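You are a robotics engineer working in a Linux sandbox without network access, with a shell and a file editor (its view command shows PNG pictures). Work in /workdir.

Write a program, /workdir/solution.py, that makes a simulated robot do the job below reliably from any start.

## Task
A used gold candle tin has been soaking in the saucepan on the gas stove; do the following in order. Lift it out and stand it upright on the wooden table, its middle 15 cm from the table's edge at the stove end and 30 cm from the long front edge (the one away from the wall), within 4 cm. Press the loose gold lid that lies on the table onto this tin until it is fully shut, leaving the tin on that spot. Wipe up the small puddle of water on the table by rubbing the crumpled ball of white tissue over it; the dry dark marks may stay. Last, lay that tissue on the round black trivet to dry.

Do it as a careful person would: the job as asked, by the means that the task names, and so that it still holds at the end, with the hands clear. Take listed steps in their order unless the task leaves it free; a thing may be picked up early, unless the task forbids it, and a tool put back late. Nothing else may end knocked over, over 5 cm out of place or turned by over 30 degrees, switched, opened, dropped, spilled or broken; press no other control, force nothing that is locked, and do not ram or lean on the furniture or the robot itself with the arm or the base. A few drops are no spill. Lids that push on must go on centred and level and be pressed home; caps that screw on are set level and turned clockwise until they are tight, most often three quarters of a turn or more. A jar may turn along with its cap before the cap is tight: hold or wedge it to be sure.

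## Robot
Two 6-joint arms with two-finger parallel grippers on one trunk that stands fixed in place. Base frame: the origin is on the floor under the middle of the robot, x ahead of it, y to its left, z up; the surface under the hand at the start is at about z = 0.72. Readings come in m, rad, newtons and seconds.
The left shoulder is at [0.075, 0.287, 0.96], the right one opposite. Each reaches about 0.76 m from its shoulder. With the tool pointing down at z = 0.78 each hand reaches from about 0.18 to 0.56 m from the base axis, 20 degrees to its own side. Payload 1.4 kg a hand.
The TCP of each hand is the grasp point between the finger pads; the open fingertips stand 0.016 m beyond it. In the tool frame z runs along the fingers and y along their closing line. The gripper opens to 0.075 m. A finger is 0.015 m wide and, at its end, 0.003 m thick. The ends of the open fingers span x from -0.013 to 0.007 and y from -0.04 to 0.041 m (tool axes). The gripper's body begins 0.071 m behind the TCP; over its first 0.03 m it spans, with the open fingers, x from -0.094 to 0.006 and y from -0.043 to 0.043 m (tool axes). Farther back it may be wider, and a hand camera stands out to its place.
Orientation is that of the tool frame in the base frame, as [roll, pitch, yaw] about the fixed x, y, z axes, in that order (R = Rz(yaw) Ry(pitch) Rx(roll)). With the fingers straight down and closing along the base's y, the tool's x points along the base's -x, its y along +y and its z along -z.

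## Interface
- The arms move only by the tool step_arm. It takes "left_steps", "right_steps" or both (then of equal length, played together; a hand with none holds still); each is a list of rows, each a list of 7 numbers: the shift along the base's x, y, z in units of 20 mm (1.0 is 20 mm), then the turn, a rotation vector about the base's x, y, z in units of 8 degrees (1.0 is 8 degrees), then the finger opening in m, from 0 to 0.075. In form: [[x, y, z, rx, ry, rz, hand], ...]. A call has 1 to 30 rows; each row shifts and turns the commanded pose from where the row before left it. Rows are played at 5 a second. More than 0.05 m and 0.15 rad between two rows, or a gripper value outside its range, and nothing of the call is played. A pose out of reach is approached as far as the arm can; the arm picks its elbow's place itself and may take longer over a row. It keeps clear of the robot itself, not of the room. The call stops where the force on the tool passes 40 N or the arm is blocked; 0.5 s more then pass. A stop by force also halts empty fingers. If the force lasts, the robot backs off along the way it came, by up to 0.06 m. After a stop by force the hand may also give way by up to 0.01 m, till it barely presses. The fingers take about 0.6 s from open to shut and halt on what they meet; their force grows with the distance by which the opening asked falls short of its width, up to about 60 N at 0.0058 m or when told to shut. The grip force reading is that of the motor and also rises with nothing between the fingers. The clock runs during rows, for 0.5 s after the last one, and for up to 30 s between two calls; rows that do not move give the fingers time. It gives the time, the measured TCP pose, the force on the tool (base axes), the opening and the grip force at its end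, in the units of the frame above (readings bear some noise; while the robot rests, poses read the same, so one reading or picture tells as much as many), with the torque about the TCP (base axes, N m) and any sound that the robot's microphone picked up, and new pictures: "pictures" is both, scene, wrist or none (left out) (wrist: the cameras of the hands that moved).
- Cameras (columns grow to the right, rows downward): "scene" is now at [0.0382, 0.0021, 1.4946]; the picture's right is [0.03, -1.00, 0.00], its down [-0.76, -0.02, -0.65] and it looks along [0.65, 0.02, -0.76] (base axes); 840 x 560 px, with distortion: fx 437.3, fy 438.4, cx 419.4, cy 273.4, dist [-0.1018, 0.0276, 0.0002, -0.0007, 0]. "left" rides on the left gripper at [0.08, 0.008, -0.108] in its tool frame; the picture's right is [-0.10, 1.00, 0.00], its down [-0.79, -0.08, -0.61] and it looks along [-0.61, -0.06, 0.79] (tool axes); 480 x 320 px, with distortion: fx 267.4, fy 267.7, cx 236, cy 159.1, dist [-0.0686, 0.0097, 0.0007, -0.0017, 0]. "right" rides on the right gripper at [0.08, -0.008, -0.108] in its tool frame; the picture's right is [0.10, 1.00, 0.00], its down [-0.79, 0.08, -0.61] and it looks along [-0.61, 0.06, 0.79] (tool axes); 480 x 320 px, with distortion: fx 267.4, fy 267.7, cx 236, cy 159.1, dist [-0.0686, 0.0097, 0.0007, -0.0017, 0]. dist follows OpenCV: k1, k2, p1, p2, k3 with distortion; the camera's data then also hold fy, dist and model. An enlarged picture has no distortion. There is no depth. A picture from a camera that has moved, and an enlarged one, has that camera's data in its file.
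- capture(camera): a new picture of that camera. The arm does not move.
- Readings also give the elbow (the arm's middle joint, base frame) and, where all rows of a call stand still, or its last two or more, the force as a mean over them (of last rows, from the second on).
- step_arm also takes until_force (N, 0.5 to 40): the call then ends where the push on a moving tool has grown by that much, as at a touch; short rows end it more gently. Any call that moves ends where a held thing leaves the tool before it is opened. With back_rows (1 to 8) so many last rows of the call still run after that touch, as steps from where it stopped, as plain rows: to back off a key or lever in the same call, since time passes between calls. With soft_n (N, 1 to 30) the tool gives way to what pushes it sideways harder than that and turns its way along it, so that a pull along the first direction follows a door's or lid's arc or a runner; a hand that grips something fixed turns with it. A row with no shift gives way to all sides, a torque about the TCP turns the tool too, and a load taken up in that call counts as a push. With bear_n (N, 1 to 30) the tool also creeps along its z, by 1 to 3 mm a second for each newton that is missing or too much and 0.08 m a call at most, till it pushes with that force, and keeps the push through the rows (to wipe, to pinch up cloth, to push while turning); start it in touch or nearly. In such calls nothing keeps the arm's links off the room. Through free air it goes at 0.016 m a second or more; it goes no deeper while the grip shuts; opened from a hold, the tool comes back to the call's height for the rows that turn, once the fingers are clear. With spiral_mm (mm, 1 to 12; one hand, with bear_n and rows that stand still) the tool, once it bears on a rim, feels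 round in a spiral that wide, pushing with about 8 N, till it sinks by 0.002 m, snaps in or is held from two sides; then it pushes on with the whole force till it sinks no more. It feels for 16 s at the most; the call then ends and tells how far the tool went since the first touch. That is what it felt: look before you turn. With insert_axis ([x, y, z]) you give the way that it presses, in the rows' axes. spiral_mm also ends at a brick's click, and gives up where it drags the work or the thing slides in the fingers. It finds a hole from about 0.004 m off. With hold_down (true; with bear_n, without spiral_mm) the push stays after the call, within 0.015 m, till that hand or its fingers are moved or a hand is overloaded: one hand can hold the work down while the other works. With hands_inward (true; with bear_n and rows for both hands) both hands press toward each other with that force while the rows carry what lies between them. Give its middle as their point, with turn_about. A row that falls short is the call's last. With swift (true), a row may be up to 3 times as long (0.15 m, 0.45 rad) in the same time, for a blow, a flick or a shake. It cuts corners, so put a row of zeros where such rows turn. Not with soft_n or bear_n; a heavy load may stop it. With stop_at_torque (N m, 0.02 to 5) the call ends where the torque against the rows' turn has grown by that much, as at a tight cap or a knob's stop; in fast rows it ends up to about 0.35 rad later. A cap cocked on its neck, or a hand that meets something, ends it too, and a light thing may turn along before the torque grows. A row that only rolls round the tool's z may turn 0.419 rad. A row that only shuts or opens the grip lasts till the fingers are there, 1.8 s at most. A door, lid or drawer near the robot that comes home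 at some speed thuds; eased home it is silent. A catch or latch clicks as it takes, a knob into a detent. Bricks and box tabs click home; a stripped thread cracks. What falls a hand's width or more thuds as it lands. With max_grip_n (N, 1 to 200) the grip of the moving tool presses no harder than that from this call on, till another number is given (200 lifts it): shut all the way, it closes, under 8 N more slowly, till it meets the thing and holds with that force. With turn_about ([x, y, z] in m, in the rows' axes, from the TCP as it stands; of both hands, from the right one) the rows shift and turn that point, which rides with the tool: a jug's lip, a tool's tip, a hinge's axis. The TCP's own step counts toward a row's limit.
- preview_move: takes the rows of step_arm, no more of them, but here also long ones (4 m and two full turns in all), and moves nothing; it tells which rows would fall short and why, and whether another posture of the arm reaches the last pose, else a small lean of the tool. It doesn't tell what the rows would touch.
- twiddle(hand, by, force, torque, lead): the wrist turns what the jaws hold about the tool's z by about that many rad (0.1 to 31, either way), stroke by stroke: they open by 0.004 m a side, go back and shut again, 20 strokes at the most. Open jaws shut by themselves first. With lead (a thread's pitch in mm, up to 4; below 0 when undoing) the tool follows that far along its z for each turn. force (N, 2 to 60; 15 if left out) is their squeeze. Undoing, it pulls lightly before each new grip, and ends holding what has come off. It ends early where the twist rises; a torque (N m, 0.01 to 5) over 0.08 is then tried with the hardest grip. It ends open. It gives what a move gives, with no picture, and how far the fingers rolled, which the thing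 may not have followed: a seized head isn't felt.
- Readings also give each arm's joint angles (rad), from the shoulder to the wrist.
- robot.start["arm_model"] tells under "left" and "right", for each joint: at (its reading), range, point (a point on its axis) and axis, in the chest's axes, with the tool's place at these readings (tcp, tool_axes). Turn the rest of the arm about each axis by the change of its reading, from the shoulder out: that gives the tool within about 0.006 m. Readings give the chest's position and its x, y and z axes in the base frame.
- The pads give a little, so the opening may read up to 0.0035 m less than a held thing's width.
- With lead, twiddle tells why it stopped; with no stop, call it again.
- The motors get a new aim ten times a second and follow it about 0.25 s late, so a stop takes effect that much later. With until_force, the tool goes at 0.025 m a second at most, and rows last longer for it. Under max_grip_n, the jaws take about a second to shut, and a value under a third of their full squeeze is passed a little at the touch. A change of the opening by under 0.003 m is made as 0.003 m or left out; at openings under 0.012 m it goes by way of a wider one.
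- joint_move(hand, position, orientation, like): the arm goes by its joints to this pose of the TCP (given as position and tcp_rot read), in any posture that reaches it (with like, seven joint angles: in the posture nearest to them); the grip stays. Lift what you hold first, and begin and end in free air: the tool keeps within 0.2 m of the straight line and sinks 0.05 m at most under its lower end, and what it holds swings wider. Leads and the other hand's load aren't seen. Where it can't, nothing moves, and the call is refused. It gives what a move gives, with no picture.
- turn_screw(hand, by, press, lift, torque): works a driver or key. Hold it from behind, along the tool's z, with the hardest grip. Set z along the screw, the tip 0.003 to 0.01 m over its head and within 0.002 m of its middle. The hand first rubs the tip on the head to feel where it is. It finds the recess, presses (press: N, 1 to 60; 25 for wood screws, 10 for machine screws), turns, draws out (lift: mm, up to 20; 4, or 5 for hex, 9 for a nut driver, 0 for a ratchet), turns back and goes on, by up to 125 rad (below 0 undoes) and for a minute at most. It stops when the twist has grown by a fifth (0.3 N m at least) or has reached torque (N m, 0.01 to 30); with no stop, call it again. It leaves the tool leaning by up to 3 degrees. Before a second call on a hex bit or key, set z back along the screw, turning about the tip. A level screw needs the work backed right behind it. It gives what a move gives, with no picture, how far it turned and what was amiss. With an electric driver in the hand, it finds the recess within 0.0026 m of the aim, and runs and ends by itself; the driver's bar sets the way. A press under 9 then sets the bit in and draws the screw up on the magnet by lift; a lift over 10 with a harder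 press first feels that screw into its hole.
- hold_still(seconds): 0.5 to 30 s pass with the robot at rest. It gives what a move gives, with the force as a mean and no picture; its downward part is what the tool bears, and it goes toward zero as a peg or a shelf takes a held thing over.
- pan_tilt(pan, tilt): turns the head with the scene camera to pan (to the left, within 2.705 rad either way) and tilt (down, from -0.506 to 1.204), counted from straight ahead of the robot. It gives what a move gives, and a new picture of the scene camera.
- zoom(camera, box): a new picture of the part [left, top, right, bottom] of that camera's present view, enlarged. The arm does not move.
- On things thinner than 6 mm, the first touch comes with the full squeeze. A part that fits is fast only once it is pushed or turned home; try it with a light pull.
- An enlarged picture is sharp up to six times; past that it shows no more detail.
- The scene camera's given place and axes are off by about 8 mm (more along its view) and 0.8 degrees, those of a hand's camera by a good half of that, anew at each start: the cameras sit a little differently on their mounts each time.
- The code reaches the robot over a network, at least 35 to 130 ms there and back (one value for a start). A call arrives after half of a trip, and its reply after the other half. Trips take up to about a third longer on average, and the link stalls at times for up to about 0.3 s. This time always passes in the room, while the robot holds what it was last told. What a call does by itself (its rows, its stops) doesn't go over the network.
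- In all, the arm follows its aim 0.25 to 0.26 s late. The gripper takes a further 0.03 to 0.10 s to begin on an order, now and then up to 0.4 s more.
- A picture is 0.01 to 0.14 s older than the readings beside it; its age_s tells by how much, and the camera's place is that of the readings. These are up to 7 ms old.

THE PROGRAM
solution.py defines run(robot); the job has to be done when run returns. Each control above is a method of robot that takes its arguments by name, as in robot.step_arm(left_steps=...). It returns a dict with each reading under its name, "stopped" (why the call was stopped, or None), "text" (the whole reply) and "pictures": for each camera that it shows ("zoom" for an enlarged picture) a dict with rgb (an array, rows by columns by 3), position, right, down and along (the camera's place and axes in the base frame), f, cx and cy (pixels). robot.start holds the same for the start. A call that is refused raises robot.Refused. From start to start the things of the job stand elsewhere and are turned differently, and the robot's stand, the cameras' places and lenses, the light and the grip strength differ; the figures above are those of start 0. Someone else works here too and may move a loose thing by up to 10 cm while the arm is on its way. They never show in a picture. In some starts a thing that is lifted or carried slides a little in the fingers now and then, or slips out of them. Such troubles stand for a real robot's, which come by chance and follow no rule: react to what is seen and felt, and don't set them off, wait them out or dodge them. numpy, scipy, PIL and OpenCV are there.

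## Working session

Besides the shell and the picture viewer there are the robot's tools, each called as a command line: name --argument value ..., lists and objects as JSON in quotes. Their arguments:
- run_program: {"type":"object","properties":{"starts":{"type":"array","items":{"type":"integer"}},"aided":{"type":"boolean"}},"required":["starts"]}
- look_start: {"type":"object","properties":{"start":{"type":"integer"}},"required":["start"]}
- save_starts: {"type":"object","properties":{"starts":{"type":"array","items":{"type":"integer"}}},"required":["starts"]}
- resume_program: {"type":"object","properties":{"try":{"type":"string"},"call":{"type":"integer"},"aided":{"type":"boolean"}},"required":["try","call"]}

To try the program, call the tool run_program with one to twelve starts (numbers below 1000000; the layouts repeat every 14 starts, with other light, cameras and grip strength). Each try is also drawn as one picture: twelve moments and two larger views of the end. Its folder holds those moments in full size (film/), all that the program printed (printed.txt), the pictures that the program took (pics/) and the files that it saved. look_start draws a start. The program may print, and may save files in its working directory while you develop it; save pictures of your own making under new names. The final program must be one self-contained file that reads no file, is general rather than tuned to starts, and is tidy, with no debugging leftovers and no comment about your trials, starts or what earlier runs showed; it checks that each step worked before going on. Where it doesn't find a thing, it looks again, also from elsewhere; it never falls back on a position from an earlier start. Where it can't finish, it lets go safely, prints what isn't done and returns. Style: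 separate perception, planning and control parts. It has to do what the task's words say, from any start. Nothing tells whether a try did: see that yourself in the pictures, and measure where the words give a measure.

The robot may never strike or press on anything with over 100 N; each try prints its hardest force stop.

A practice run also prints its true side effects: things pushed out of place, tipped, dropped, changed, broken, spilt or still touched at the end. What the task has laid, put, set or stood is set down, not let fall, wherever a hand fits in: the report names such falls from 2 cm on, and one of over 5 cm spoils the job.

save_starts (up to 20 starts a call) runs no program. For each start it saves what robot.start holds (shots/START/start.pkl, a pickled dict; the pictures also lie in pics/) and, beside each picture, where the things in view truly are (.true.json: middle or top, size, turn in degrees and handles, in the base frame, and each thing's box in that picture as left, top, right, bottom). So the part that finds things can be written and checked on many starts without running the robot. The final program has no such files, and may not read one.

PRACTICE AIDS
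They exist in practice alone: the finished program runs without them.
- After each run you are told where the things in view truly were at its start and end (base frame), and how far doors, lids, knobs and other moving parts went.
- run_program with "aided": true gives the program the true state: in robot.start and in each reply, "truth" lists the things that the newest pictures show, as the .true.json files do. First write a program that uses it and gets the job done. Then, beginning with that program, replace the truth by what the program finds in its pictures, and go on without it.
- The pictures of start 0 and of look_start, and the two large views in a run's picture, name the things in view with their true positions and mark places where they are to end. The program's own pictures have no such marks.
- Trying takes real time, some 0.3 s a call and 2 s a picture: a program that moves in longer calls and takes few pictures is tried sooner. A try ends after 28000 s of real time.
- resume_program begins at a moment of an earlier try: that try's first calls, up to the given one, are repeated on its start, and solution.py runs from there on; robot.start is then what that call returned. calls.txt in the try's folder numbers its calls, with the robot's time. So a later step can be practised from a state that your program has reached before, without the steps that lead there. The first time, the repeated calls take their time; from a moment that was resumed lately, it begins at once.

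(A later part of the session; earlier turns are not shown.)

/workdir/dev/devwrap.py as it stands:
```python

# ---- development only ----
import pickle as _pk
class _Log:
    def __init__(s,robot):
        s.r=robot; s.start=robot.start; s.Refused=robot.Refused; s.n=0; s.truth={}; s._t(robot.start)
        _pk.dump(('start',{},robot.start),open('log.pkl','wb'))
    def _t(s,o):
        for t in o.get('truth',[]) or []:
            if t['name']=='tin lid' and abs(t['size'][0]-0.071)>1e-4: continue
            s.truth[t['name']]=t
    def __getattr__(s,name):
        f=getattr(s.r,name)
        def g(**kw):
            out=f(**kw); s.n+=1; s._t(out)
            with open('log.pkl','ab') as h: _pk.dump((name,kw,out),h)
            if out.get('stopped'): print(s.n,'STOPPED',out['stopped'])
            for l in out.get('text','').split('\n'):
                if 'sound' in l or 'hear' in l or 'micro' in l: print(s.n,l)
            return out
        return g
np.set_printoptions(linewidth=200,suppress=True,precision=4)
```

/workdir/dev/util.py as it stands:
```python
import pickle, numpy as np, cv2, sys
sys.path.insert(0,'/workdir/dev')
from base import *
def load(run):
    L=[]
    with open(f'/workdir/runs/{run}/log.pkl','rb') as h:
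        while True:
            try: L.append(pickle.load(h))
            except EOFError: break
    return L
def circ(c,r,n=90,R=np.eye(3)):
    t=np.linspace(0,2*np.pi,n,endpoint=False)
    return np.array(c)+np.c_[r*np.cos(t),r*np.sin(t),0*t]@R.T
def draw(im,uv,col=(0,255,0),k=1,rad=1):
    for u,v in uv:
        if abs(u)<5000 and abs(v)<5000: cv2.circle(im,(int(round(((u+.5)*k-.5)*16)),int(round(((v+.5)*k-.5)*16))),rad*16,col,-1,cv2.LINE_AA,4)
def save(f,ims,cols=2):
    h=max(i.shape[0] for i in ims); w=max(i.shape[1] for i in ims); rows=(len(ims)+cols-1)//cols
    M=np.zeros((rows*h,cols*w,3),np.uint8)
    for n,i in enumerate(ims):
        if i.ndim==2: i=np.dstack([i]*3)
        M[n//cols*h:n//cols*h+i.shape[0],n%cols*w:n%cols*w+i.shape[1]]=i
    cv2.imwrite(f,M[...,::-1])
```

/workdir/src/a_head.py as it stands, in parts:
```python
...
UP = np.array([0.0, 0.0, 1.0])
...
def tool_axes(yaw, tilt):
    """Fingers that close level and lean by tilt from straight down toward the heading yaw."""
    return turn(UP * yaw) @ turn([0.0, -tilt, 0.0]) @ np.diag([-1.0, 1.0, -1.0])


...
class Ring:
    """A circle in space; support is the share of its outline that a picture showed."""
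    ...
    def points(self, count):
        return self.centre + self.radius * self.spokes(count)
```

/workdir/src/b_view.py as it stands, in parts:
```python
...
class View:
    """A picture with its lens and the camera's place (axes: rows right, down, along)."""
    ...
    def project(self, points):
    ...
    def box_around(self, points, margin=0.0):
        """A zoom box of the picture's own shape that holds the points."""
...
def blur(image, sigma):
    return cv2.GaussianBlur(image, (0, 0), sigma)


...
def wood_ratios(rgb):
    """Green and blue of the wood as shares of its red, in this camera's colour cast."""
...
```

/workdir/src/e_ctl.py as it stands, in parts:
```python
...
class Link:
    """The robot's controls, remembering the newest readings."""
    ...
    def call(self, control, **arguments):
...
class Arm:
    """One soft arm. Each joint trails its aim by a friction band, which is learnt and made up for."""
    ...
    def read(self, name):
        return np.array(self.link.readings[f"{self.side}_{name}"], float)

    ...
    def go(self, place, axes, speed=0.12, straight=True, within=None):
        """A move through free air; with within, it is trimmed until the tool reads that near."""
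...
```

View /workdir/dev/a.png

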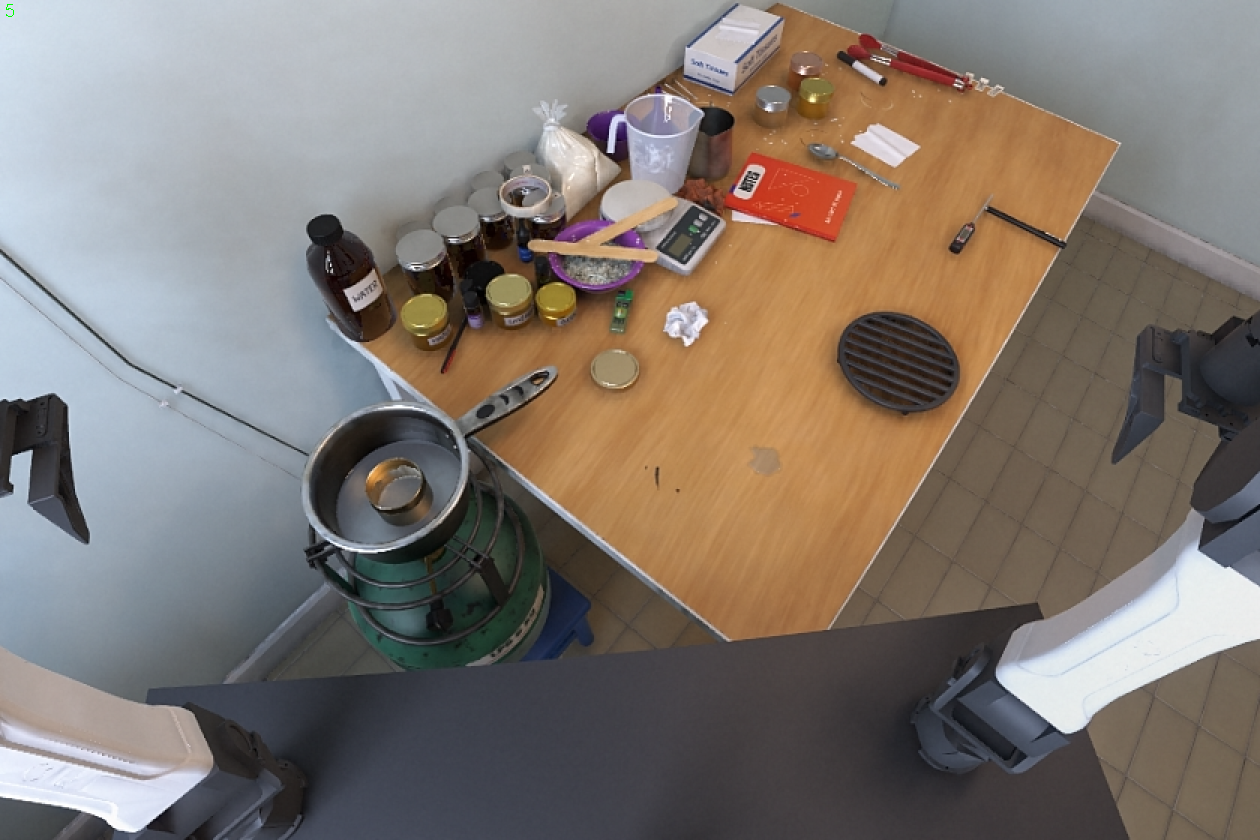

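```bash
cd /workdir; cat > dev/e7.py <<'E'
def run(robot):
    b=_Log(robot); link=Link(b); L,Rr=Arm(link,'left'),Arm(link,'right'); r=np.radians
    L.go(np.array([0.26,0.48,0.99]),tool_axes(r(20),r(10)),0.2,False)
    Rr.go(np.array([0.24,-0.52,0.99]),tool_axes(r(-30),r(10)),0.2,False)
    v=View(link.call('pan_tilt',pan=-0.1,tilt=1.0)['pictures']['scene'])
    T=b.truth
    link.call('zoom',camera='scene',box=v.box_around(Ring(np.array(T['used tin']['centre'])+[0,0,0.04],UP,0.11).points(8)))
    link.call('zoom',camera='scene',box=v.box_around(Ring(np.array(T['tin lid']['centre']),UP,0.06).points(8)))
    link.call('zoom',camera='scene',box=v.box_around(Ring(np.array(T['crumpled tissue']['centre']),UP,0.06).points(8)))
    link.call('zoom',camera='scene',box=v.box_around(Ring(np.array(T['table middle']['top'])+[-0.14,-0.05,0],UP,0.08).points(8)))
    print({k:t.get('centre',t.get('top')) for k,t in T.items()})
E
cat src/a_head.py src/b_view.py src/d_kin.py src/e_ctl.py dev/devwrap.py dev/e7.py > solution.py
```

```text
(no output)
```

run_program --starts '[1,2,3,4,5,6,7,8,9,10,11,12]' --aided true

```text
start 1: the program ran to its end; ended at 7 s after 7 calls; force stops 0; side effects: none; picture: runs/010_start1/film.png
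truly, at the start (base frame, m): used tin middle [0.424, 0.269, 0.775], turned -45.0 degrees; table middle top [0.636, -0.141, 0.72], turned -45.0 degrees; crumpled tissue middle [0.694, -0.121, 0.729], its own corners [[0.648, -0.115, 0.726], [0.698, -0.155, 0.72], [0.734, -0.123, 0.72], [0.691, -0.089, 0.721]], 61% lying open; trivet top [0.574, -0.397, 0.738], turned -117.0 degrees; saucepan middle [0.467, 0.212, 0.785], turned -57.0 degrees; gas knob middle [0.308, 0.248, 0.644], turned to -0.0 degrees (shut 0.0, open -120.0); trivet middle [0.574, -0.397, 0.729], turned -117.0 degrees; tin lid middle [0.615, -0.007, 0.726], turned -45.0 degrees
truly, at the end (base frame, m): used tin middle [0.424, 0.269, 0.775], turned -45.0 degrees; table middle top [0.636, -0.141, 0.72], turned -45.0 degrees; crumpled tissue middle [0.694, -0.121, 0.729], its own corners [[0.648, -0.115, 0.726], [0.698, -0.155, 0.72], [0.734, -0.123, 0.72], [0.691, -0.089, 0.721]], 61% lying open; trivet top [0.574, -0.397, 0.738], turned -117.0 degrees; saucepan middle [0.467, 0.212, 0.785], turned -57.0 degrees; gas knob middle [0.308, 0.248, 0.644], turned to -0.0 degrees (shut 0.0, open -120.0); trivet middle [0.574, -0.397, 0.729], turned -117.0 degrees
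truly, parts that move: gas knob turns from 0 (shut) to -120 (open) degrees: -0 at the start, -0 to -0 on the way, -0 at the end
{'used tin': [0.424, 0.269, 0.775], 'table middle': [0.636, -0.141, 0.72], 'crumpled tissue': [0.694, -0.121, 0.729], 'trivet': [0.574, -0.397, 0.729], 'saucepan': [0.467, 0.212, 0.785], 'gas knob': [0.308, 0.248, 0.644], 'tin lid': [0.615, -0.007, 0.726]}

start 2: the program ran to its end; ended at 9 s after 7 calls; force stops 0; side effects: none; picture: runs/010_start2/film.png
truly, at the start (base frame, m): used tin middle [0.389, 0.233, 0.775], turned -45.0 degrees; table middle top [0.601, -0.177, 0.72], turned -45.0 degrees; crumpled tissue middle [0.658, -0.157, 0.729], its own corners [[0.613, -0.15, 0.726], [0.663, -0.19, 0.72], [0.699, -0.158, 0.72], [0.656, -0.124, 0.721]], 61% lying open; trivet top [0.583, -0.315, 0.738], turned 44.0 degrees; saucepan middle [0.431, 0.176, 0.785], turned -57.0 degrees; trivet middle [0.583, -0.315, 0.729], turned 44.0 degrees; gas knob middle [0.272, 0.213, 0.644], turned to -0.0 degrees (shut 0.0, open -120.0); tin lid middle [0.58, -0.042, 0.726], turned -45.0 degrees; pen cap middle [0.623, 0.198, 0.724], turned -108.0 degrees; lighter middle [0.69, -0.062, 0.726], turned -15.0 degrees; bottle cap middle [0.692, 0.158, 0.772], turned -37.0 degrees; tin lid middle [0.677, 0.226, 0.769], turned -47.0 degrees; tin lid middle [0.704, 0.103, 0.769], turned -51.0 degrees; fineliner pen middle [0.66, 0.187, 0.724], turned -108.0 degrees; oil bottle middle [0.692, 0.158, 0.749], turned -37.0 degrees; tin lid middle [0.701, 0.035, 0.751], turned -43.0 degrees
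truly, at the end (base frame, m): used tin middle [0.389, 0.233, 0.775], turned -45.0 degrees; table middle top [0.601, -0.177, 0.72], turned -45.0 degrees; crumpled tissue middle [0.658, -0.157, 0.729], its own corners [[0.613, -0.15, 0.726], [0.663, -0.19, 0.72], [0.699, -0.158, 0.72], [0.656, -0.124, 0.721]], 61% lying open; trivet top [0.583, -0.315, 0.738], turned 44.0 degrees; saucepan middle [0.431, 0.176, 0.785], turned -57.0 degrees; gas knob middle [0.272, 0.213, 0.644], turned to -0.0 degrees (shut 0.0, open -120.0)
truly, parts that move: gas knob turns from 0 (shut) to -120 (open) degrees: -0 at the start, -0 to -0 on the way, -0 at the end
{'used tin': [0.389, 0.233, 0.775], 'table middle': [0.601, -0.177, 0.72], 'crumpled tissue': [0.658, -0.157, 0.729], 'trivet': [0.583, -0.315, 0.738], 'saucepan': [0.431, 0.176, 0.785], 'gas knob': [0.272, 0.213, 0.644], 'tin lid': [0.58, -0.042, 0.726], 'pen cap': [0.623, 0.198, 0.724], 'lighter': [0.69, -0.062, 0.726], 'bottle cap': [0.692, 0.158, 0.772], 'fineliner pen': [0.66, 0.187, 0.724], 'oil bottle': [0.692, 0.158, 0.749]}

start 3: the program ran to its end; ended at 7 s after 7 calls; force stops 0; side effects: none; picture: runs/010_start3/film.png
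truly, at the start (base frame, m): used tin middle [0.424, 0.198, 0.775], turned -45.0 degrees; table middle top [0.636, -0.212, 0.72], turned -45.0 degrees; crumpled tissue middle [0.694, -0.192, 0.729], its own corners [[0.648, -0.185, 0.726], [0.698, -0.226, 0.72], [0.734, -0.194, 0.72], [0.691, -0.159, 0.721]], 61% lying open; saucepan middle [0.467, 0.141, 0.785], turned -57.0 degrees; gas knob middle [0.308, 0.178, 0.644], turned to -0.0 degrees (shut 0.0, open -120.0); tin lid middle [0.615, -0.078, 0.726], turned -45.0 degrees; bottle cap middle [0.748, 0.29, 0.907], turned -45.0 degrees
truly, at the end (base frame, m): used tin middle [0.424, 0.198, 0.775], turned -45.0 degrees; table middle top [0.636, -0.212, 0.72], turned -45.0 degrees; crumpled tissue middle [0.694, -0.192, 0.729], its own corners [[0.648, -0.185, 0.726], [0.698, -0.226, 0.72], [0.734, -0.194, 0.72], [0.691, -0.159, 0.721]], 61% lying open; trivet top [0.607, -0.387, 0.738], turned 22.0 degrees; saucepan middle [0.467, 0.141, 0.785], turned -57.0 degrees
truly, parts that move: gas knob turns from 0 (shut) to -120 (open) degrees: -0 at the start, -0 to -0 on the way, -0 at the end
{'used tin': [0.424, 0.198, 0.775], 'table middle': [0.636, -0.212, 0.72], 'crumpled tissue': [0.694, -0.192, 0.729], 'saucepan': [0.467, 0.141, 0.785], 'gas knob': [0.308, 0.178, 0.644], 'tin lid': [0.615, -0.078, 0.726], 'bottle cap': [0.748, 0.29, 0.907], 'trivet': [0.607, -0.387, 0.738]}

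start 4: the program ran to its end; ended at 7 s after 7 calls; force stops 0; side effects: none; picture: runs/010_start4/film.png
truly, at the start (base frame, m): used tin middle [0.389, 0.234, 0.775], turned -45.0 degrees; table middle top [0.601, -0.177, 0.72], turned -45.0 degrees; crumpled tissue middle [0.658, -0.156, 0.729], its own corners [[0.613, -0.15, 0.726], [0.663, -0.19, 0.72], [0.699, -0.158, 0.72], [0.656, -0.124, 0.721]], 61% lying open; trivet top [0.601, -0.442, 0.738], turned -17.0 degrees; saucepan middle [0.431, 0.176, 0.785], turned -57.0 degrees; gas knob middle [0.272, 0.213, 0.644], turned to -0.0 degrees (shut 0.0, open -120.0); tin lid middle [0.58, -0.042, 0.726], turned -45.0 degrees
truly, at the end (base frame, m): used tin middle [0.389, 0.234, 0.775], turned -45.0 degrees; table middle top [0.601, -0.177, 0.72], turned -45.0 degrees; crumpled tissue middle [0.658, -0.156, 0.729], its own corners [[0.613, -0.15, 0.726], [0.663, -0.19, 0.72], [0.699, -0.158, 0.72], [0.656, -0.124, 0.721]], 61% lying open; trivet top [0.601, -0.442, 0.738], turned -17.0 degrees; saucepan middle [0.431, 0.176, 0.785], turned -57.0 degrees; gas knob middle [0.272, 0.213, 0.644], turned to -0.0 degrees (shut 0.0, open -120.0)
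truly, parts that move: gas knob turns from 0 (shut) to -120 (open) degrees: -0 at the start, -0 to -0 on the way, -0 at the end
{'used tin': [0.389, 0.234, 0.775], 'table middle': [0.601, -0.177, 0.72], 'crumpled tissue': [0.658, -0.156, 0.729], 'trivet': [0.601, -0.442, 0.738], 'saucepan': [0.431, 0.176, 0.785], 'gas knob': [0.272, 0.213, 0.644], 'tin lid': [0.58, -0.042, 0.726]}

start 5: the program ran to its end; ended at 8 s after 7 calls; force stops 0; side effects: none; picture: runs/010_start5/film.png
truly, at the start (base frame, m): used tin middle [0.389, 0.233, 0.775], turned -45.0 degrees; table middle top [0.601, -0.177, 0.72], turned -45.0 degrees; crumpled tissue middle [0.658, -0.157, 0.729], its own corners [[0.613, -0.15, 0.726], [0.663, -0.19, 0.72], [0.699, -0.158, 0.72], [0.656, -0.124, 0.721]], 61% lying open; saucepan middle [0.431, 0.176, 0.785], turned -57.0 degrees; gas knob middle [0.272, 0.213, 0.644], turned to -0.0 degrees (shut 0.0, open -120.0); pen cap middle [0.623, 0.198, 0.724], turned -108.0 degrees; tin lid middle [0.677, 0.226, 0.769], turned -47.0 degrees; tin lid middle [0.58, -0.042, 0.726], turned -45.0 degrees; bottle cap middle [0.692, 0.158, 0.772], turned -37.0 degrees; fineliner pen middle [0.66, 0.187, 0.724], turned -108.0 degrees; candle tin middle [0.677, 0.226, 0.747], turned -47.0 degrees; oil bottle middle [0.692, 0.158, 0.749], turned -37.0 degrees; tin lid middle [0.704, 0.103, 0.769], turned -51.0 degrees; bottle cap middle [0.716, 0.165, 0.772], turned 75.0 degrees; bottle cap middle [0.712, 0.326, 0.907], turned -45.0 degrees; candle tin middle [0.704, 0.103, 0.747], turned -51.0 degrees
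truly, at the end (base frame, m): used tin middle [0.389, 0.233, 0.775], turned -45.0 degrees; table middle top [0.601, -0.177, 0.72], turned -45.0 degrees; crumpled tissue middle [0.658, -0.157, 0.729], its own corners [[0.613, -0.15, 0.726], [0.663, -0.19, 0.72], [0.699, -0.158, 0.72], [0.656, -0.124, 0.721]], 61% lying open; trivet top [0.552, -0.356, 0.738], turned 71.0 degrees; saucepan middle [0.431, 0.176, 0.785], turned -57.0 degrees; gas knob middle [0.272, 0.213, 0.644], turned to -0.0 degrees (shut 0.0, open -120.0); trivet middle [0.552, -0.356, 0.729], turned 71.0 degrees
truly, parts that move: gas knob turns from 0 (shut) to -120 (open) degrees: -0 at the start, -0 to -0 on the way, -0 at the end
{'used tin': [0.389, 0.233, 0.775], 'table middle': [0.601, -0.177, 0.72], 'crumpled tissue': [0.658, -0.157, 0.729], 'saucepan': [0.431, 0.176, 0.785], 'gas knob': [0.272, 0.213, 0.644], 'pen cap': [0.623, 0.198, 0.724], 'tin lid': [0.58, -0.042, 0.726], 'bottle cap': [0.712, 0.326, 0.907], 'fineliner pen': [0.66, 0.187, 0.724], 'candle tin': [0.704, 0.103, 0.747], 'oil bottle': [0.692, 0.158, 0.749], 'trivet': [0.552, -0.356, 0.729]}

start 6: the program ran to its end; ended at 8 s after 7 calls; force stops 0; side effects: none; picture: runs/010_start6/film.png
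truly, at the start (base frame, m): used tin middle [0.389, 0.234, 0.775], turned -45.0 degrees; table middle top [0.601, -0.177, 0.72], turned -45.0 degrees; crumpled tissue middle [0.658, -0.156, 0.729], its own corners [[0.613, -0.15, 0.726], [0.663, -0.19, 0.72], [0.699, -0.158, 0.72], [0.656, -0.124, 0.721]], 61% lying open; trivet top [0.527, -0.437, 0.738], turned -136.0 degrees; saucepan middle [0.431, 0.176, 0.785], turned -57.0 degrees; gas knob middle [0.272, 0.213, 0.644], turned to -0.0 degrees (shut 0.0, open -120.0); tin lid middle [0.58, -0.042, 0.726], turned -45.0 degrees; pen cap middle [0.623, 0.198, 0.724], turned -108.0 degrees; tin lid middle [0.677, 0.226, 0.769], turned -47.0 degrees; bottle cap middle [0.691, 0.158, 0.772], turned -37.0 degrees
truly, at the end (base frame, m): used tin middle [0.389, 0.234, 0.775], turned -45.0 degrees; table middle top [0.601, -0.177, 0.72], turned -45.0 degrees; crumpled tissue middle [0.658, -0.156, 0.729], its own corners [[0.613, -0.15, 0.726], [0.663, -0.19, 0.72], [0.699, -0.158, 0.72], [0.656, -0.124, 0.721]], 61% lying open; trivet top [0.527, -0.437, 0.738], turned -136.0 degrees; saucepan middle [0.431, 0.176, 0.785], turned -57.0 degrees; trivet middle [0.527, -0.437, 0.729], turned -136.0 degrees; gas knob middle [0.272, 0.213, 0.644], turned to -0.0 degrees (shut 0.0, open -120.0)
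truly, parts that move: gas knob turns from 0 (shut) to -120 (open) degrees: -0 at the start, -0 to -0 on the way, -0 at the end
{'used tin': [0.389, 0.234, 0.775], 'table middle': [0.601, -0.177, 0.72], 'crumpled tissue': [0.658, -0.156, 0.729], 'trivet': [0.527, -0.437, 0.729], 'saucepan': [0.431, 0.176, 0.785], 'gas knob': [0.272, 0.213, 0.644], 'tin lid': [0.58, -0.042, 0.726], 'pen cap': [0.623, 0.198, 0.724], 'bottle cap': [0.691, 0.158, 0.772]}

start 7: the program ran to its end; ended at 9 s after 7 calls; force stops 0; side effects: none; picture: runs/010_start7/film.png
truly, at the start (base frame, m): used tin middle [0.389, 0.233, 0.775], turned -45.0 degrees; table middle top [0.601, -0.177, 0.72], turned -45.0 degrees; crumpled tissue middle [0.658, -0.157, 0.729], its own corners [[0.613, -0.15, 0.726], [0.663, -0.19, 0.72], [0.699, -0.158, 0.72], [0.656, -0.124, 0.721]], 61% lying open; trivet top [0.545, -0.445, 0.738], turned -167.0 degrees; saucepan middle [0.431, 0.176, 0.785], turned -57.0 degrees; tin lid middle [0.58, -0.042, 0.726], turned -45.0 degrees; gas knob middle [0.272, 0.213, 0.644], turned to -0.0 degrees (shut 0.0, open -120.0); pen cap middle [0.623, 0.198, 0.724], turned -108.0 degrees; lighter middle [0.69, -0.062, 0.726], turned -15.0 degrees; trivet middle [0.545, -0.445, 0.729], turned -167.0 degrees; bottle cap middle [0.692, 0.158, 0.772], turned -37.0 degrees; tin lid middle [0.704, 0.103, 0.769], turned -51.0 degrees; tin lid middle [0.677, 0.226, 0.769], turned -47.0 degrees; fineliner pen middle [0.66, 0.187, 0.724], turned -108.0 degrees; tin lid middle [0.701, 0.035, 0.751], turned -43.0 degrees; oil bottle middle [0.692, 0.158, 0.749], turned -37.0 degrees
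truly, at the end (base frame, m): used tin middle [0.389, 0.233, 0.775], turned -45.0 degrees; table middle top [0.601, -0.177, 0.72], turned -45.0 degrees; crumpled tissue middle [0.658, -0.157, 0.729], its own corners [[0.613, -0.15, 0.726], [0.663, -0.19, 0.72], [0.699, -0.158, 0.72], [0.656, -0.124, 0.721]], 61% lying open; trivet top [0.545, -0.445, 0.738], turned -167.0 degrees; saucepan middle [0.431, 0.176, 0.785], turned -57.0 degrees; trivet middle [0.545, -0.445, 0.729], turned -167.0 degrees; gas knob middle [0.272, 0.213, 0.644], turned to -0.0 degrees (shut 0.0, open -120.0)
truly, parts that move: gas knob turns from 0 (shut) to -120 (open) degrees: -0 at the start, -0 to -0 on the way, -0 at the end
{'used tin': [0.389, 0.233, 0.775], 'table middle': [0.601, -0.177, 0.72], 'crumpled tissue': [0.658, -0.157, 0.729], 'trivet': [0.545, -0.445, 0.729], 'saucepan': [0.431, 0.176, 0.785], 'tin lid': [0.58, -0.042, 0.726], 'gas knob': [0.272, 0.213, 0.644], 'pen cap': [0.623, 0.198, 0.724], 'lighter': [0.69, -0.062, 0.726], 'bottle cap': [0.692, 0.158, 0.772], 'fineliner pen': [0.66, 0.187, 0.724], 'oil bottle': [0.692, 0.158, 0.749], 'candle tin': [0.701, 0.035, 0.738]}

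start 8: the program ran to its end; ended at 9 s after 7 calls; force stops 0; side effects: none; picture: runs/010_start8/film.png
truly, at the start (base frame, m): used tin middle [0.389, 0.233, 0.775], turned -45.0 degrees; table middle top [0.601, -0.177, 0.72], turned -45.0 degrees; crumpled tissue middle [0.658, -0.157, 0.729], its own corners [[0.613, -0.15, 0.726], [0.663, -0.19, 0.72], [0.699, -0.158, 0.72], [0.656, -0.124, 0.721]], 61% lying open; trivet top [0.564, -0.346, 0.738], turned -20.0 degrees; saucepan middle [0.431, 0.176, 0.785], turned -57.0 degrees; gas knob middle [0.272, 0.213, 0.644], turned to -0.0 degrees (shut 0.0, open -120.0); tin lid middle [0.58, -0.042, 0.726], turned -45.0 degrees; pen cap middle [0.623, 0.198, 0.724], turned -108.0 degrees; trivet middle [0.564, -0.346, 0.729], turned -20.0 degrees; bottle cap middle [0.692, 0.158, 0.772], turned -37.0 degrees; tin lid middle [0.677, 0.226, 0.769], turned -47.0 degrees; tin lid middle [0.704, 0.103, 0.769], turned -51.0 degrees
truly, at the end (base frame, m): used tin middle [0.389, 0.233, 0.775], turned -45.0 degrees; table middle top [0.601, -0.177, 0.72], turned -45.0 degrees; crumpled tissue middle [0.658, -0.157, 0.729], its own corners [[0.613, -0.15, 0.726], [0.663, -0.19, 0.72], [0.699, -0.158, 0.72], [0.656, -0.124, 0.721]], 61% lying open; trivet top [0.564, -0.346, 0.738], turned -20.0 degrees; saucepan middle [0.431, 0.176, 0.785], turned -57.0 degrees; gas knob middle [0.272, 0.213, 0.644], turned to -0.0 degrees (shut 0.0, open -120.0); trivet middle [0.564, -0.346, 0.729], turned -20.0 degrees
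truly, parts that move: gas knob turns from 0 (shut) to -120 (open) degrees: -0 at the start, -0 to -0 on the way, -0 at the end
{'used tin': [0.389, 0.233, 0.775], 'table middle': [0.601, -0.177, 0.72], 'crumpled tissue': [0.658, -0.157, 0.729], 'trivet': [0.564, -0.346, 0.729], 'saucepan': [0.431, 0.176, 0.785], 'gas knob': [0.272, 0.213, 0.644], 'tin lid': [0.58, -0.042, 0.726], 'pen cap': [0.623, 0.198, 0.724], 'bottle cap': [0.692, 0.158, 0.772]}

start 9: the program ran to its end; ended at 7 s after 7 calls; force stops 0; side effects: none; picture: runs/010_start9/film.png
truly, at the start (base frame, m): used tin middle [0.389, 0.233, 0.775], turned -45.0 degrees; table middle top [0.601, -0.177, 0.72], turned -45.0 degrees; crumpled tissue middle [0.658, -0.157, 0.729], its own corners [[0.613, -0.15, 0.726], [0.663, -0.19, 0.72], [0.699, -0.158, 0.72], [0.656, -0.124, 0.721]], 61% lying open; trivet top [0.598, -0.319, 0.738], turned 108.0 degrees; saucepan middle [0.431, 0.176, 0.785], turned -57.0 degrees; tin lid middle [0.58, -0.042, 0.726], turned -45.0 degrees; gas knob middle [0.272, 0.213, 0.644], turned to -0.0 degrees (shut 0.0, open -120.0); bottle cap middle [0.712, 0.326, 0.907], turned -45.0 degrees; trivet middle [0.598, -0.319, 0.729], turned 108.0 degrees; brown bottle middle [0.712, 0.326, 0.816], turned -45.0 degrees
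truly, at the end (base frame, m): used tin middle [0.389, 0.233, 0.775], turned -45.0 degrees; table middle top [0.601, -0.177, 0.72], turned -45.0 degrees; crumpled tissue middle [0.658, -0.157, 0.729], its own corners [[0.613, -0.15, 0.726], [0.663, -0.19, 0.72], [0.699, -0.158, 0.72], [0.656, -0.124, 0.721]], 61% lying open; trivet top [0.598, -0.319, 0.738], turned 108.0 degrees; saucepan middle [0.431, 0.176, 0.785], turned -57.0 degrees; gas knob middle [0.272, 0.213, 0.644], turned to -0.0 degrees (shut 0.0, open -120.0)
truly, parts that move: gas knob turns from 0 (shut) to -120 (open) degrees: -0 at the start, -0 to -0 on the way, -0 at the end
{'used tin': [0.389, 0.233, 0.775], 'table middle': [0.601, -0.177, 0.72], 'crumpled tissue': [0.658, -0.157, 0.729], 'trivet': [0.598, -0.319, 0.738], 'saucepan': [0.431, 0.176, 0.785], 'tin lid': [0.58, -0.042, 0.726], 'gas knob': [0.272, 0.213, 0.644], 'bottle cap': [0.712, 0.326, 0.907], 'brown bottle': [0.712, 0.326, 0.816]}

start 10: the program ran to its end; ended at 6 s after 7 calls; force stops 0; side effects: none; picture: runs/010_start10/film.png
truly, at the start (base frame, m): used tin middle [0.389, 0.233, 0.775], turned -45.0 degrees; table middle top [0.601, -0.177, 0.72], turned -45.0 degrees; crumpled tissue middle [0.658, -0.157, 0.729], its own corners [[0.613, -0.15, 0.726], [0.663, -0.19, 0.72], [0.699, -0.158, 0.72], [0.656, -0.124, 0.721]], 61% lying open; trivet middle [0.6, -0.356, 0.729], turned -152.0 degrees; tin lid middle [0.58, -0.042, 0.726], turned -45.0 degrees; saucepan middle [0.431, 0.176, 0.785], turned -57.0 degrees; lighter middle [0.69, -0.062, 0.726], turned -15.0 degrees; bottle cap middle [0.712, 0.326, 0.907], turned -45.0 degrees; tin lid middle [0.701, 0.035, 0.751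], turned -43.0 degrees; gas knob middle [0.272, 0.213, 0.644], turned to -0.0 degrees (shut 0.0, open -120.0); candle tin middle [0.701, 0.035, 0.738], turned -43.0 degrees; brown bottle middle [0.712, 0.326, 0.816], turned -45.0 degrees
truly, at the end (base frame, m): used tin middle [0.389, 0.233, 0.775], turned -45.0 degrees; table middle top [0.601, -0.177, 0.72], turned -45.0 degrees; crumpled tissue middle [0.658, -0.157, 0.729], its own corners [[0.613, -0.15, 0.726], [0.663, -0.19, 0.72], [0.699, -0.158, 0.72], [0.656, -0.124, 0.721]], 61% lying open; trivet top [0.6, -0.356, 0.738], turned -152.0 degrees; saucepan middle [0.431, 0.176, 0.785], turned -57.0 degrees; gas knob middle [0.272, 0.213, 0.644], turned to -0.0 degrees (shut 0.0, open -120.0)
truly, parts that move: gas knob turns from 0 (shut) to -120 (open) degrees: -0 at the start, -0 to -0 on the way, -0 at the end
{'used tin': [0.389, 0.233, 0.775], 'table middle': [0.601, -0.177, 0.72], 'crumpled tissue': [0.658, -0.157, 0.729], 'trivet': [0.6, -0.356, 0.738], 'tin lid': [0.58, -0.042, 0.726], 'saucepan': [0.431, 0.176, 0.785], 'lighter': [0.69, -0.062, 0.726], 'bottle cap': [0.712, 0.326, 0.907], 'gas knob': [0.272, 0.213, 0.644], 'candle tin': [0.701, 0.035, 0.738], 'brown bottle': [0.712, 0.326, 0.816]}

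start 11: the program ran to its end; ended at 9 s after 7 calls; force stops 0; side effects: none; picture: runs/010_start11/film.png
truly, at the start (base frame, m): used tin middle [0.389, 0.233, 0.775], turned -45.0 degrees; table middle top [0.601, -0.177, 0.72], turned -45.0 degrees; crumpled tissue middle [0.658, -0.157, 0.729], its own corners [[0.613, -0.15, 0.726], [0.663, -0.19, 0.72], [0.699, -0.158, 0.72], [0.656, -0.124, 0.721]], 61% lying open; trivet top [0.574, -0.348, 0.738], turned 13.0 degrees; saucepan middle [0.431, 0.176, 0.785], turned -57.0 degrees; tin lid middle [0.58, -0.042, 0.726], turned -45.0 degrees; trivet middle [0.574, -0.348, 0.729], turned 13.0 degrees; gas knob middle [0.272, 0.213, 0.644], turned to -0.0 degrees (shut 0.0, open -120.0); lighter middle [0.69, -0.062, 0.726], turned -15.0 degrees; pen cap middle [0.623, 0.198, 0.724], turned -108.0 degrees; tin lid middle [0.701, 0.035, 0.751], turned -43.0 degrees; bottle cap middle [0.692, 0.158, 0.772], turned -37.0 degrees; candle tin middle [0.701, 0.035, 0.738], turned -43.0 degrees; tin lid middle [0.677, 0.226, 0.769], turned -47.0 degrees; tin lid middle [0.704, 0.103, 0.769], turned -51.0 degrees; fineliner pen middle [0.66, 0.187, 0.724], turned -108.0 degrees
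truly, at the end (base frame, m): used tin middle [0.389, 0.233, 0.775], turned -45.0 degrees; table middle top [0.601, -0.177, 0.72], turned -45.0 degrees; crumpled tissue middle [0.658, -0.157, 0.729], its own corners [[0.613, -0.15, 0.726], [0.663, -0.19, 0.72], [0.699, -0.158, 0.72], [0.656, -0.124, 0.721]], 61% lying open; trivet top [0.574, -0.348, 0.738], turned 13.0 degrees; saucepan middle [0.431, 0.176, 0.785], turned -57.0 degrees; gas knob middle [0.272, 0.213, 0.644], turned to -0.0 degrees (shut 0.0, open -120.0)
truly, parts that move: gas knob turns from 0 (shut) to -120 (open) degrees: -0 at the start, -0 to -0 on the way, -0 at the end
{'used tin': [0.389, 0.233, 0.775], 'table middle': [0.601, -0.177, 0.72], 'crumpled tissue': [0.658, -0.157, 0.729], 'trivet': [0.574, -0.348, 0.738], 'saucepan': [0.431, 0.176, 0.785], 'tin lid': [0.58, -0.042, 0.726], 'gas knob': [0.272, 0.213, 0.644], 'lighter': [0.69, -0.062, 0.726], 'pen cap': [0.623, 0.198, 0.724], 'bottle cap': [0.692, 0.158, 0.772], 'candle tin': [0.701, 0.035, 0.738], 'fineliner pen': [0.66, 0.187, 0.724]}

start 12: the program ran to its end; ended at 9 s after 7 calls; force stops 0; side effects: none; picture: runs/010_start12/film.png
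truly, at the start (base frame, m): used tin middle [0.424, 0.269, 0.775], turned -45.0 degrees; table middle top [0.636, -0.141, 0.72], turned -45.0 degrees; crumpled tissue middle [0.694, -0.121, 0.729], its own corners [[0.648, -0.115, 0.726], [0.698, -0.155, 0.72], [0.734, -0.123, 0.72], [0.691, -0.089, 0.721]], 61% lying open; trivet top [0.536, -0.387, 0.738], turned -152.0 degrees; saucepan middle [0.467, 0.212, 0.785], turned -57.0 degrees; gas knob middle [0.308, 0.248, 0.644], turned to -0.0 degrees (shut 0.0, open -120.0); tin lid middle [0.615, -0.007, 0.726], turned -45.0 degrees; trivet middle [0.536, -0.387, 0.729], turned -152.0 degrees; pen cap middle [0.659, 0.233, 0.724], turned -108.0 degrees
truly, at the end (base frame, m): used tin middle [0.424, 0.269, 0.775], turned -45.0 degrees; table middle top [0.636, -0.141, 0.72], turned -45.0 degrees; crumpled tissue middle [0.694, -0.121, 0.729], its own corners [[0.648, -0.115, 0.726], [0.698, -0.155, 0.72], [0.734, -0.123, 0.72], [0.691, -0.089, 0.721]], 61% lying open; trivet top [0.536, -0.387, 0.738], turned -152.0 degrees; saucepan middle [0.467, 0.212, 0.785], turned -57.0 degrees; trivet middle [0.536, -0.387, 0.729], turned -152.0 degrees; gas knob middle [0.308, 0.248, 0.644], turned to -0.0 degrees (shut 0.0, open -120.0)
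truly, parts that move: gas knob turns from 0 (shut) to -120 (open) degrees: -0 at the start, -0 to -0 on the way, -0 at the end
{'used tin': [0.424, 0.269, 0.775], 'table middle': [0.636, -0.141, 0.72], 'crumpled tissue': [0.694, -0.121, 0.729], 'trivet': [0.536, -0.387, 0.729], 'saucepan': [0.467, 0.212, 0.785], 'gas knob': [0.308, 0.248, 0.644], 'tin lid': [0.615, -0.007, 0.726], 'pen cap': [0.659, 0.233, 0.724]}
```

```bash
cd /workdir; cat > dev/sv.py <<'E'
import sys; sys.path.insert(0,'/workdir/dev')
from util import load,save,draw
import glob
src=''.join(open(f).read()+'\n' for f in sorted(glob.glob('/workdir/src/[abc]*.py')))
exec(src)
np.set_printoptions(linewidth=200,suppress=True,precision=4)
def truths(L):
    T={}
    for l in L:
        for t in l[2].get('truth',[]) or []:
            if t['name']=='tin lid' and abs(t['size'][0]-0.071)>1e-4: continue
            T[t['name']]=t
    return T
def surveys():
    for s in range(1,13):
        L=load(f'010_start{s}'); yield s,L,truths(L)
E
cat > dev/t.py <<'E'
from sv import *
ims=[]
for s,L,T in surveys():
    v=View(L[3][2]['pictures']['scene'])
    xs=np.arange(0.95,0.15,-0.0025); ys=np.arange(0.42,-0.68,-0.0025)
    g=np.stack(np.broadcast_arrays(xs[:,None],ys[None,:],0.72),-1); px=v.project(g).astype(np.float32)
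    ims.append(cv2.remap(v.rgb,px[...,0],px[...,1],cv2.INTER_LINEAR).astype(np.uint8))
save('a.png',ims,4)
ims=[]
for s,L,T in list(surveys())[:6]:
    for n in (4,5,6,7): ims.append(cv2.resize(L[n][2]['pictures']['zoom']['rgb'],(360,240),interpolation=cv2.INTER_AREA))
save('b.png',ims,4)
E
cd dev; python3 t.py
```

```text
(no output)
```

View /workdir/dev/a.png

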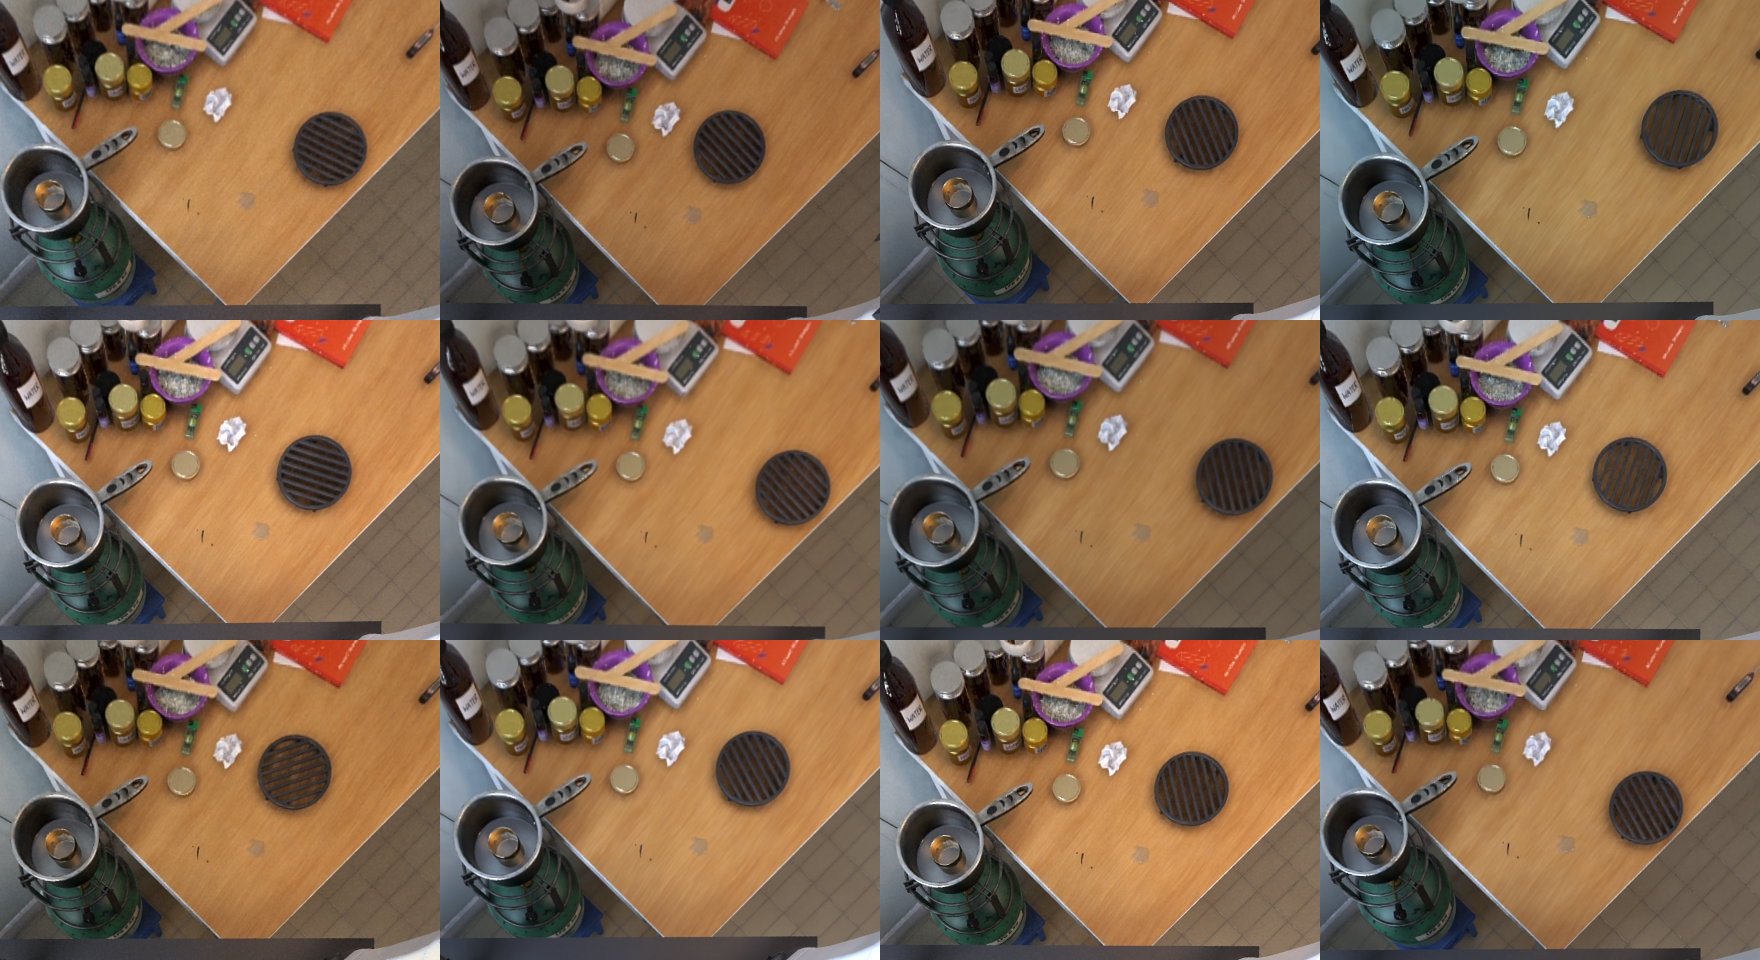

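View /workdir/dev/b.png

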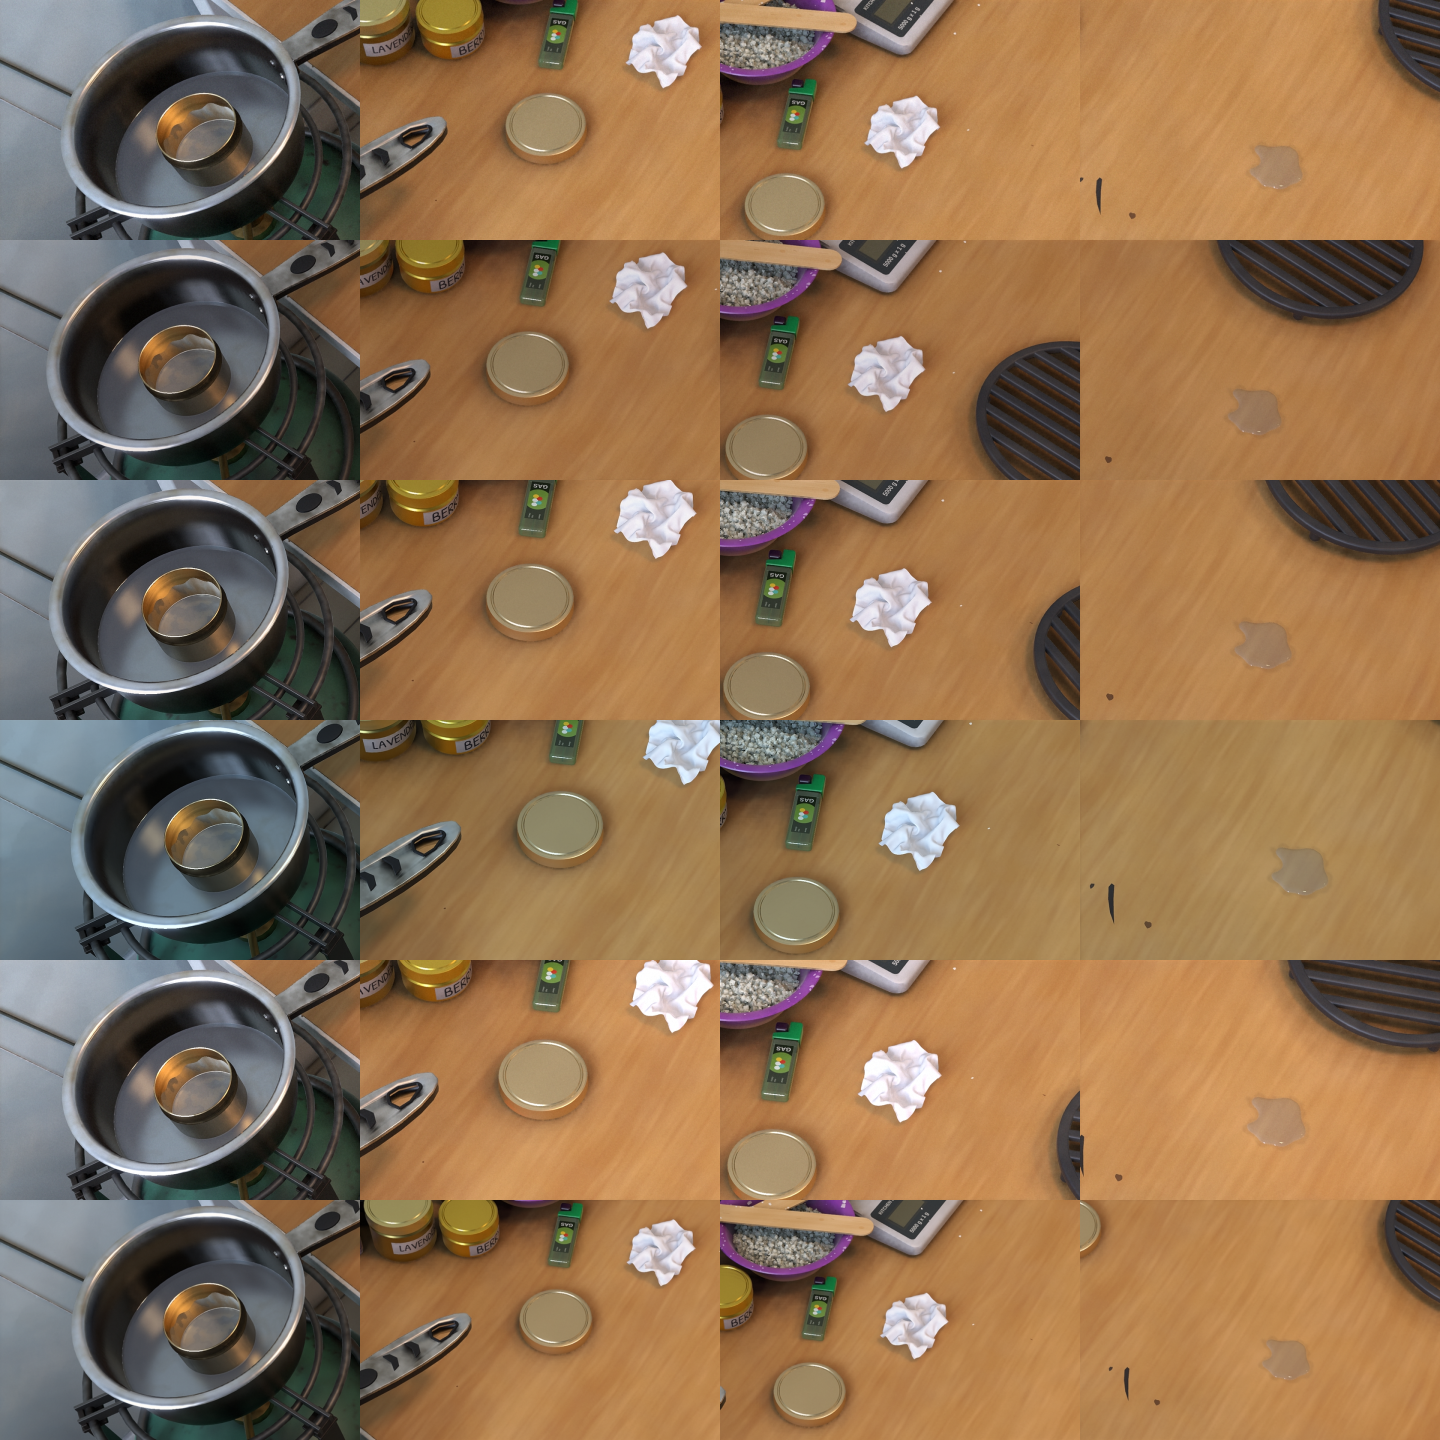

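```bash
cd /workdir/dev; cat > t.py <<'E'
from sv import *
ims=[]
def tint(rgb):
    green,blue=wood_ratios(rgb); r,g,b=np.moveaxis(blur(rgb,0.8)+6,-1,0)
    return np.dstack([np.log(g/r/green),np.log(b/r/blue),np.log((r+g+b)/3)])
for s,L,T in surveys():
    v=View(L[3][2]['pictures']['scene'])
    xs=np.arange(0.95,0.15,-0.002); ys=np.arange(0.42,-0.68,-0.002)
    g=np.stack(np.broadcast_arrays(xs[:,None],ys[None,:],0.72),-1); px=v.project(g).astype(np.float32)
    m=cv2.remap(v.rgb,px[...,0],px[...,1],cv2.INTER_LINEAR); t=tint(m)
    if s in (1,2,4,5,7,11):
        ims.append(np.clip(128+t[...,0]*400,0,255).astype(np.uint8)); ims.append(np.clip(128+t[...,1]*200,0,255).astype(np.uint8))
    out=[]
    for n in (5,6,7):
        z=View(L[n][2]['pictures']['zoom']); tz=tint(z.rgb)
        lab=ndimage.binary_opening(tz[...,1]>(0.15 if n!=6 else 0.5),iterations=8); lb,k=ndimage.label(lab)
        cs=ndimage.center_of_mass(lab,lb,range(1,k+1)); i=np.argmin([np.hypot(c[0]-280,c[1]-420) for c in cs])
        out.append(np.median(tz[lb==i+1],0)-[0,0,np.median(tz[...,2])])
    print(s,np.round(wood_ratios(m),2),*[o.round(2) for o in out])
save('a.png',[cv2.resize(i,None,fx=.75,fy=.75,interpolation=cv2.INTER_AREA) for i in ims],4)
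E
python3 t.py
```

```text
1 [0.72 0.44] [0.21 0.43 0.07] [0.3  0.84 0.5 ] [ 0.1   0.32 -0.04]
2 [0.7  0.42] [0.22 0.44 0.06] [0.31 0.86 0.56] [ 0.1   0.34 -0.  ]
3 [0.72 0.44] [0.21 0.43 0.04] [0.31 0.85 0.56] [ 0.1   0.33 -0.02]
4 [0.78 0.49] [0.21 0.43 0.07] [0.31 0.85 0.55] [ 0.09  0.32 -0.02]
5 [0.71 0.44] [0.21 0.42 0.06] [0.32 0.84 0.54] [ 0.09  0.31 -0.01]
6 [0.71 0.43] [0.2  0.43 0.07] [0.31 0.86 0.49] [ 0.09  0.31 -0.02]
7 [0.73 0.45] [0.21 0.44 0.05] [0.32 0.87 0.54] [ 0.1   0.33 -0.01]
8 [0.75 0.48] [0.21 0.43 0.07] [0.31 0.81 0.55] [ 0.1   0.32 -0.  ]
9 [0.7  0.41] [0.2  0.44 0.04] [0.31 0.85 0.53] [ 0.1   0.33 -0.01]
10 [0.73 0.45] [0.21 0.42 0.05] [0.31 0.85 0.55] [ 0.09  0.32 -0.01]
11 [0.71 0.43] [0.21 0.43 0.06] [0.31 0.85 0.53] [ 0.1   0.32 -0.01]
12 [0.73 0.46] [0.21 0.44 0.09] [0.3  0.84 0.5 ] [ 0.09  0.33 -0.02]
```

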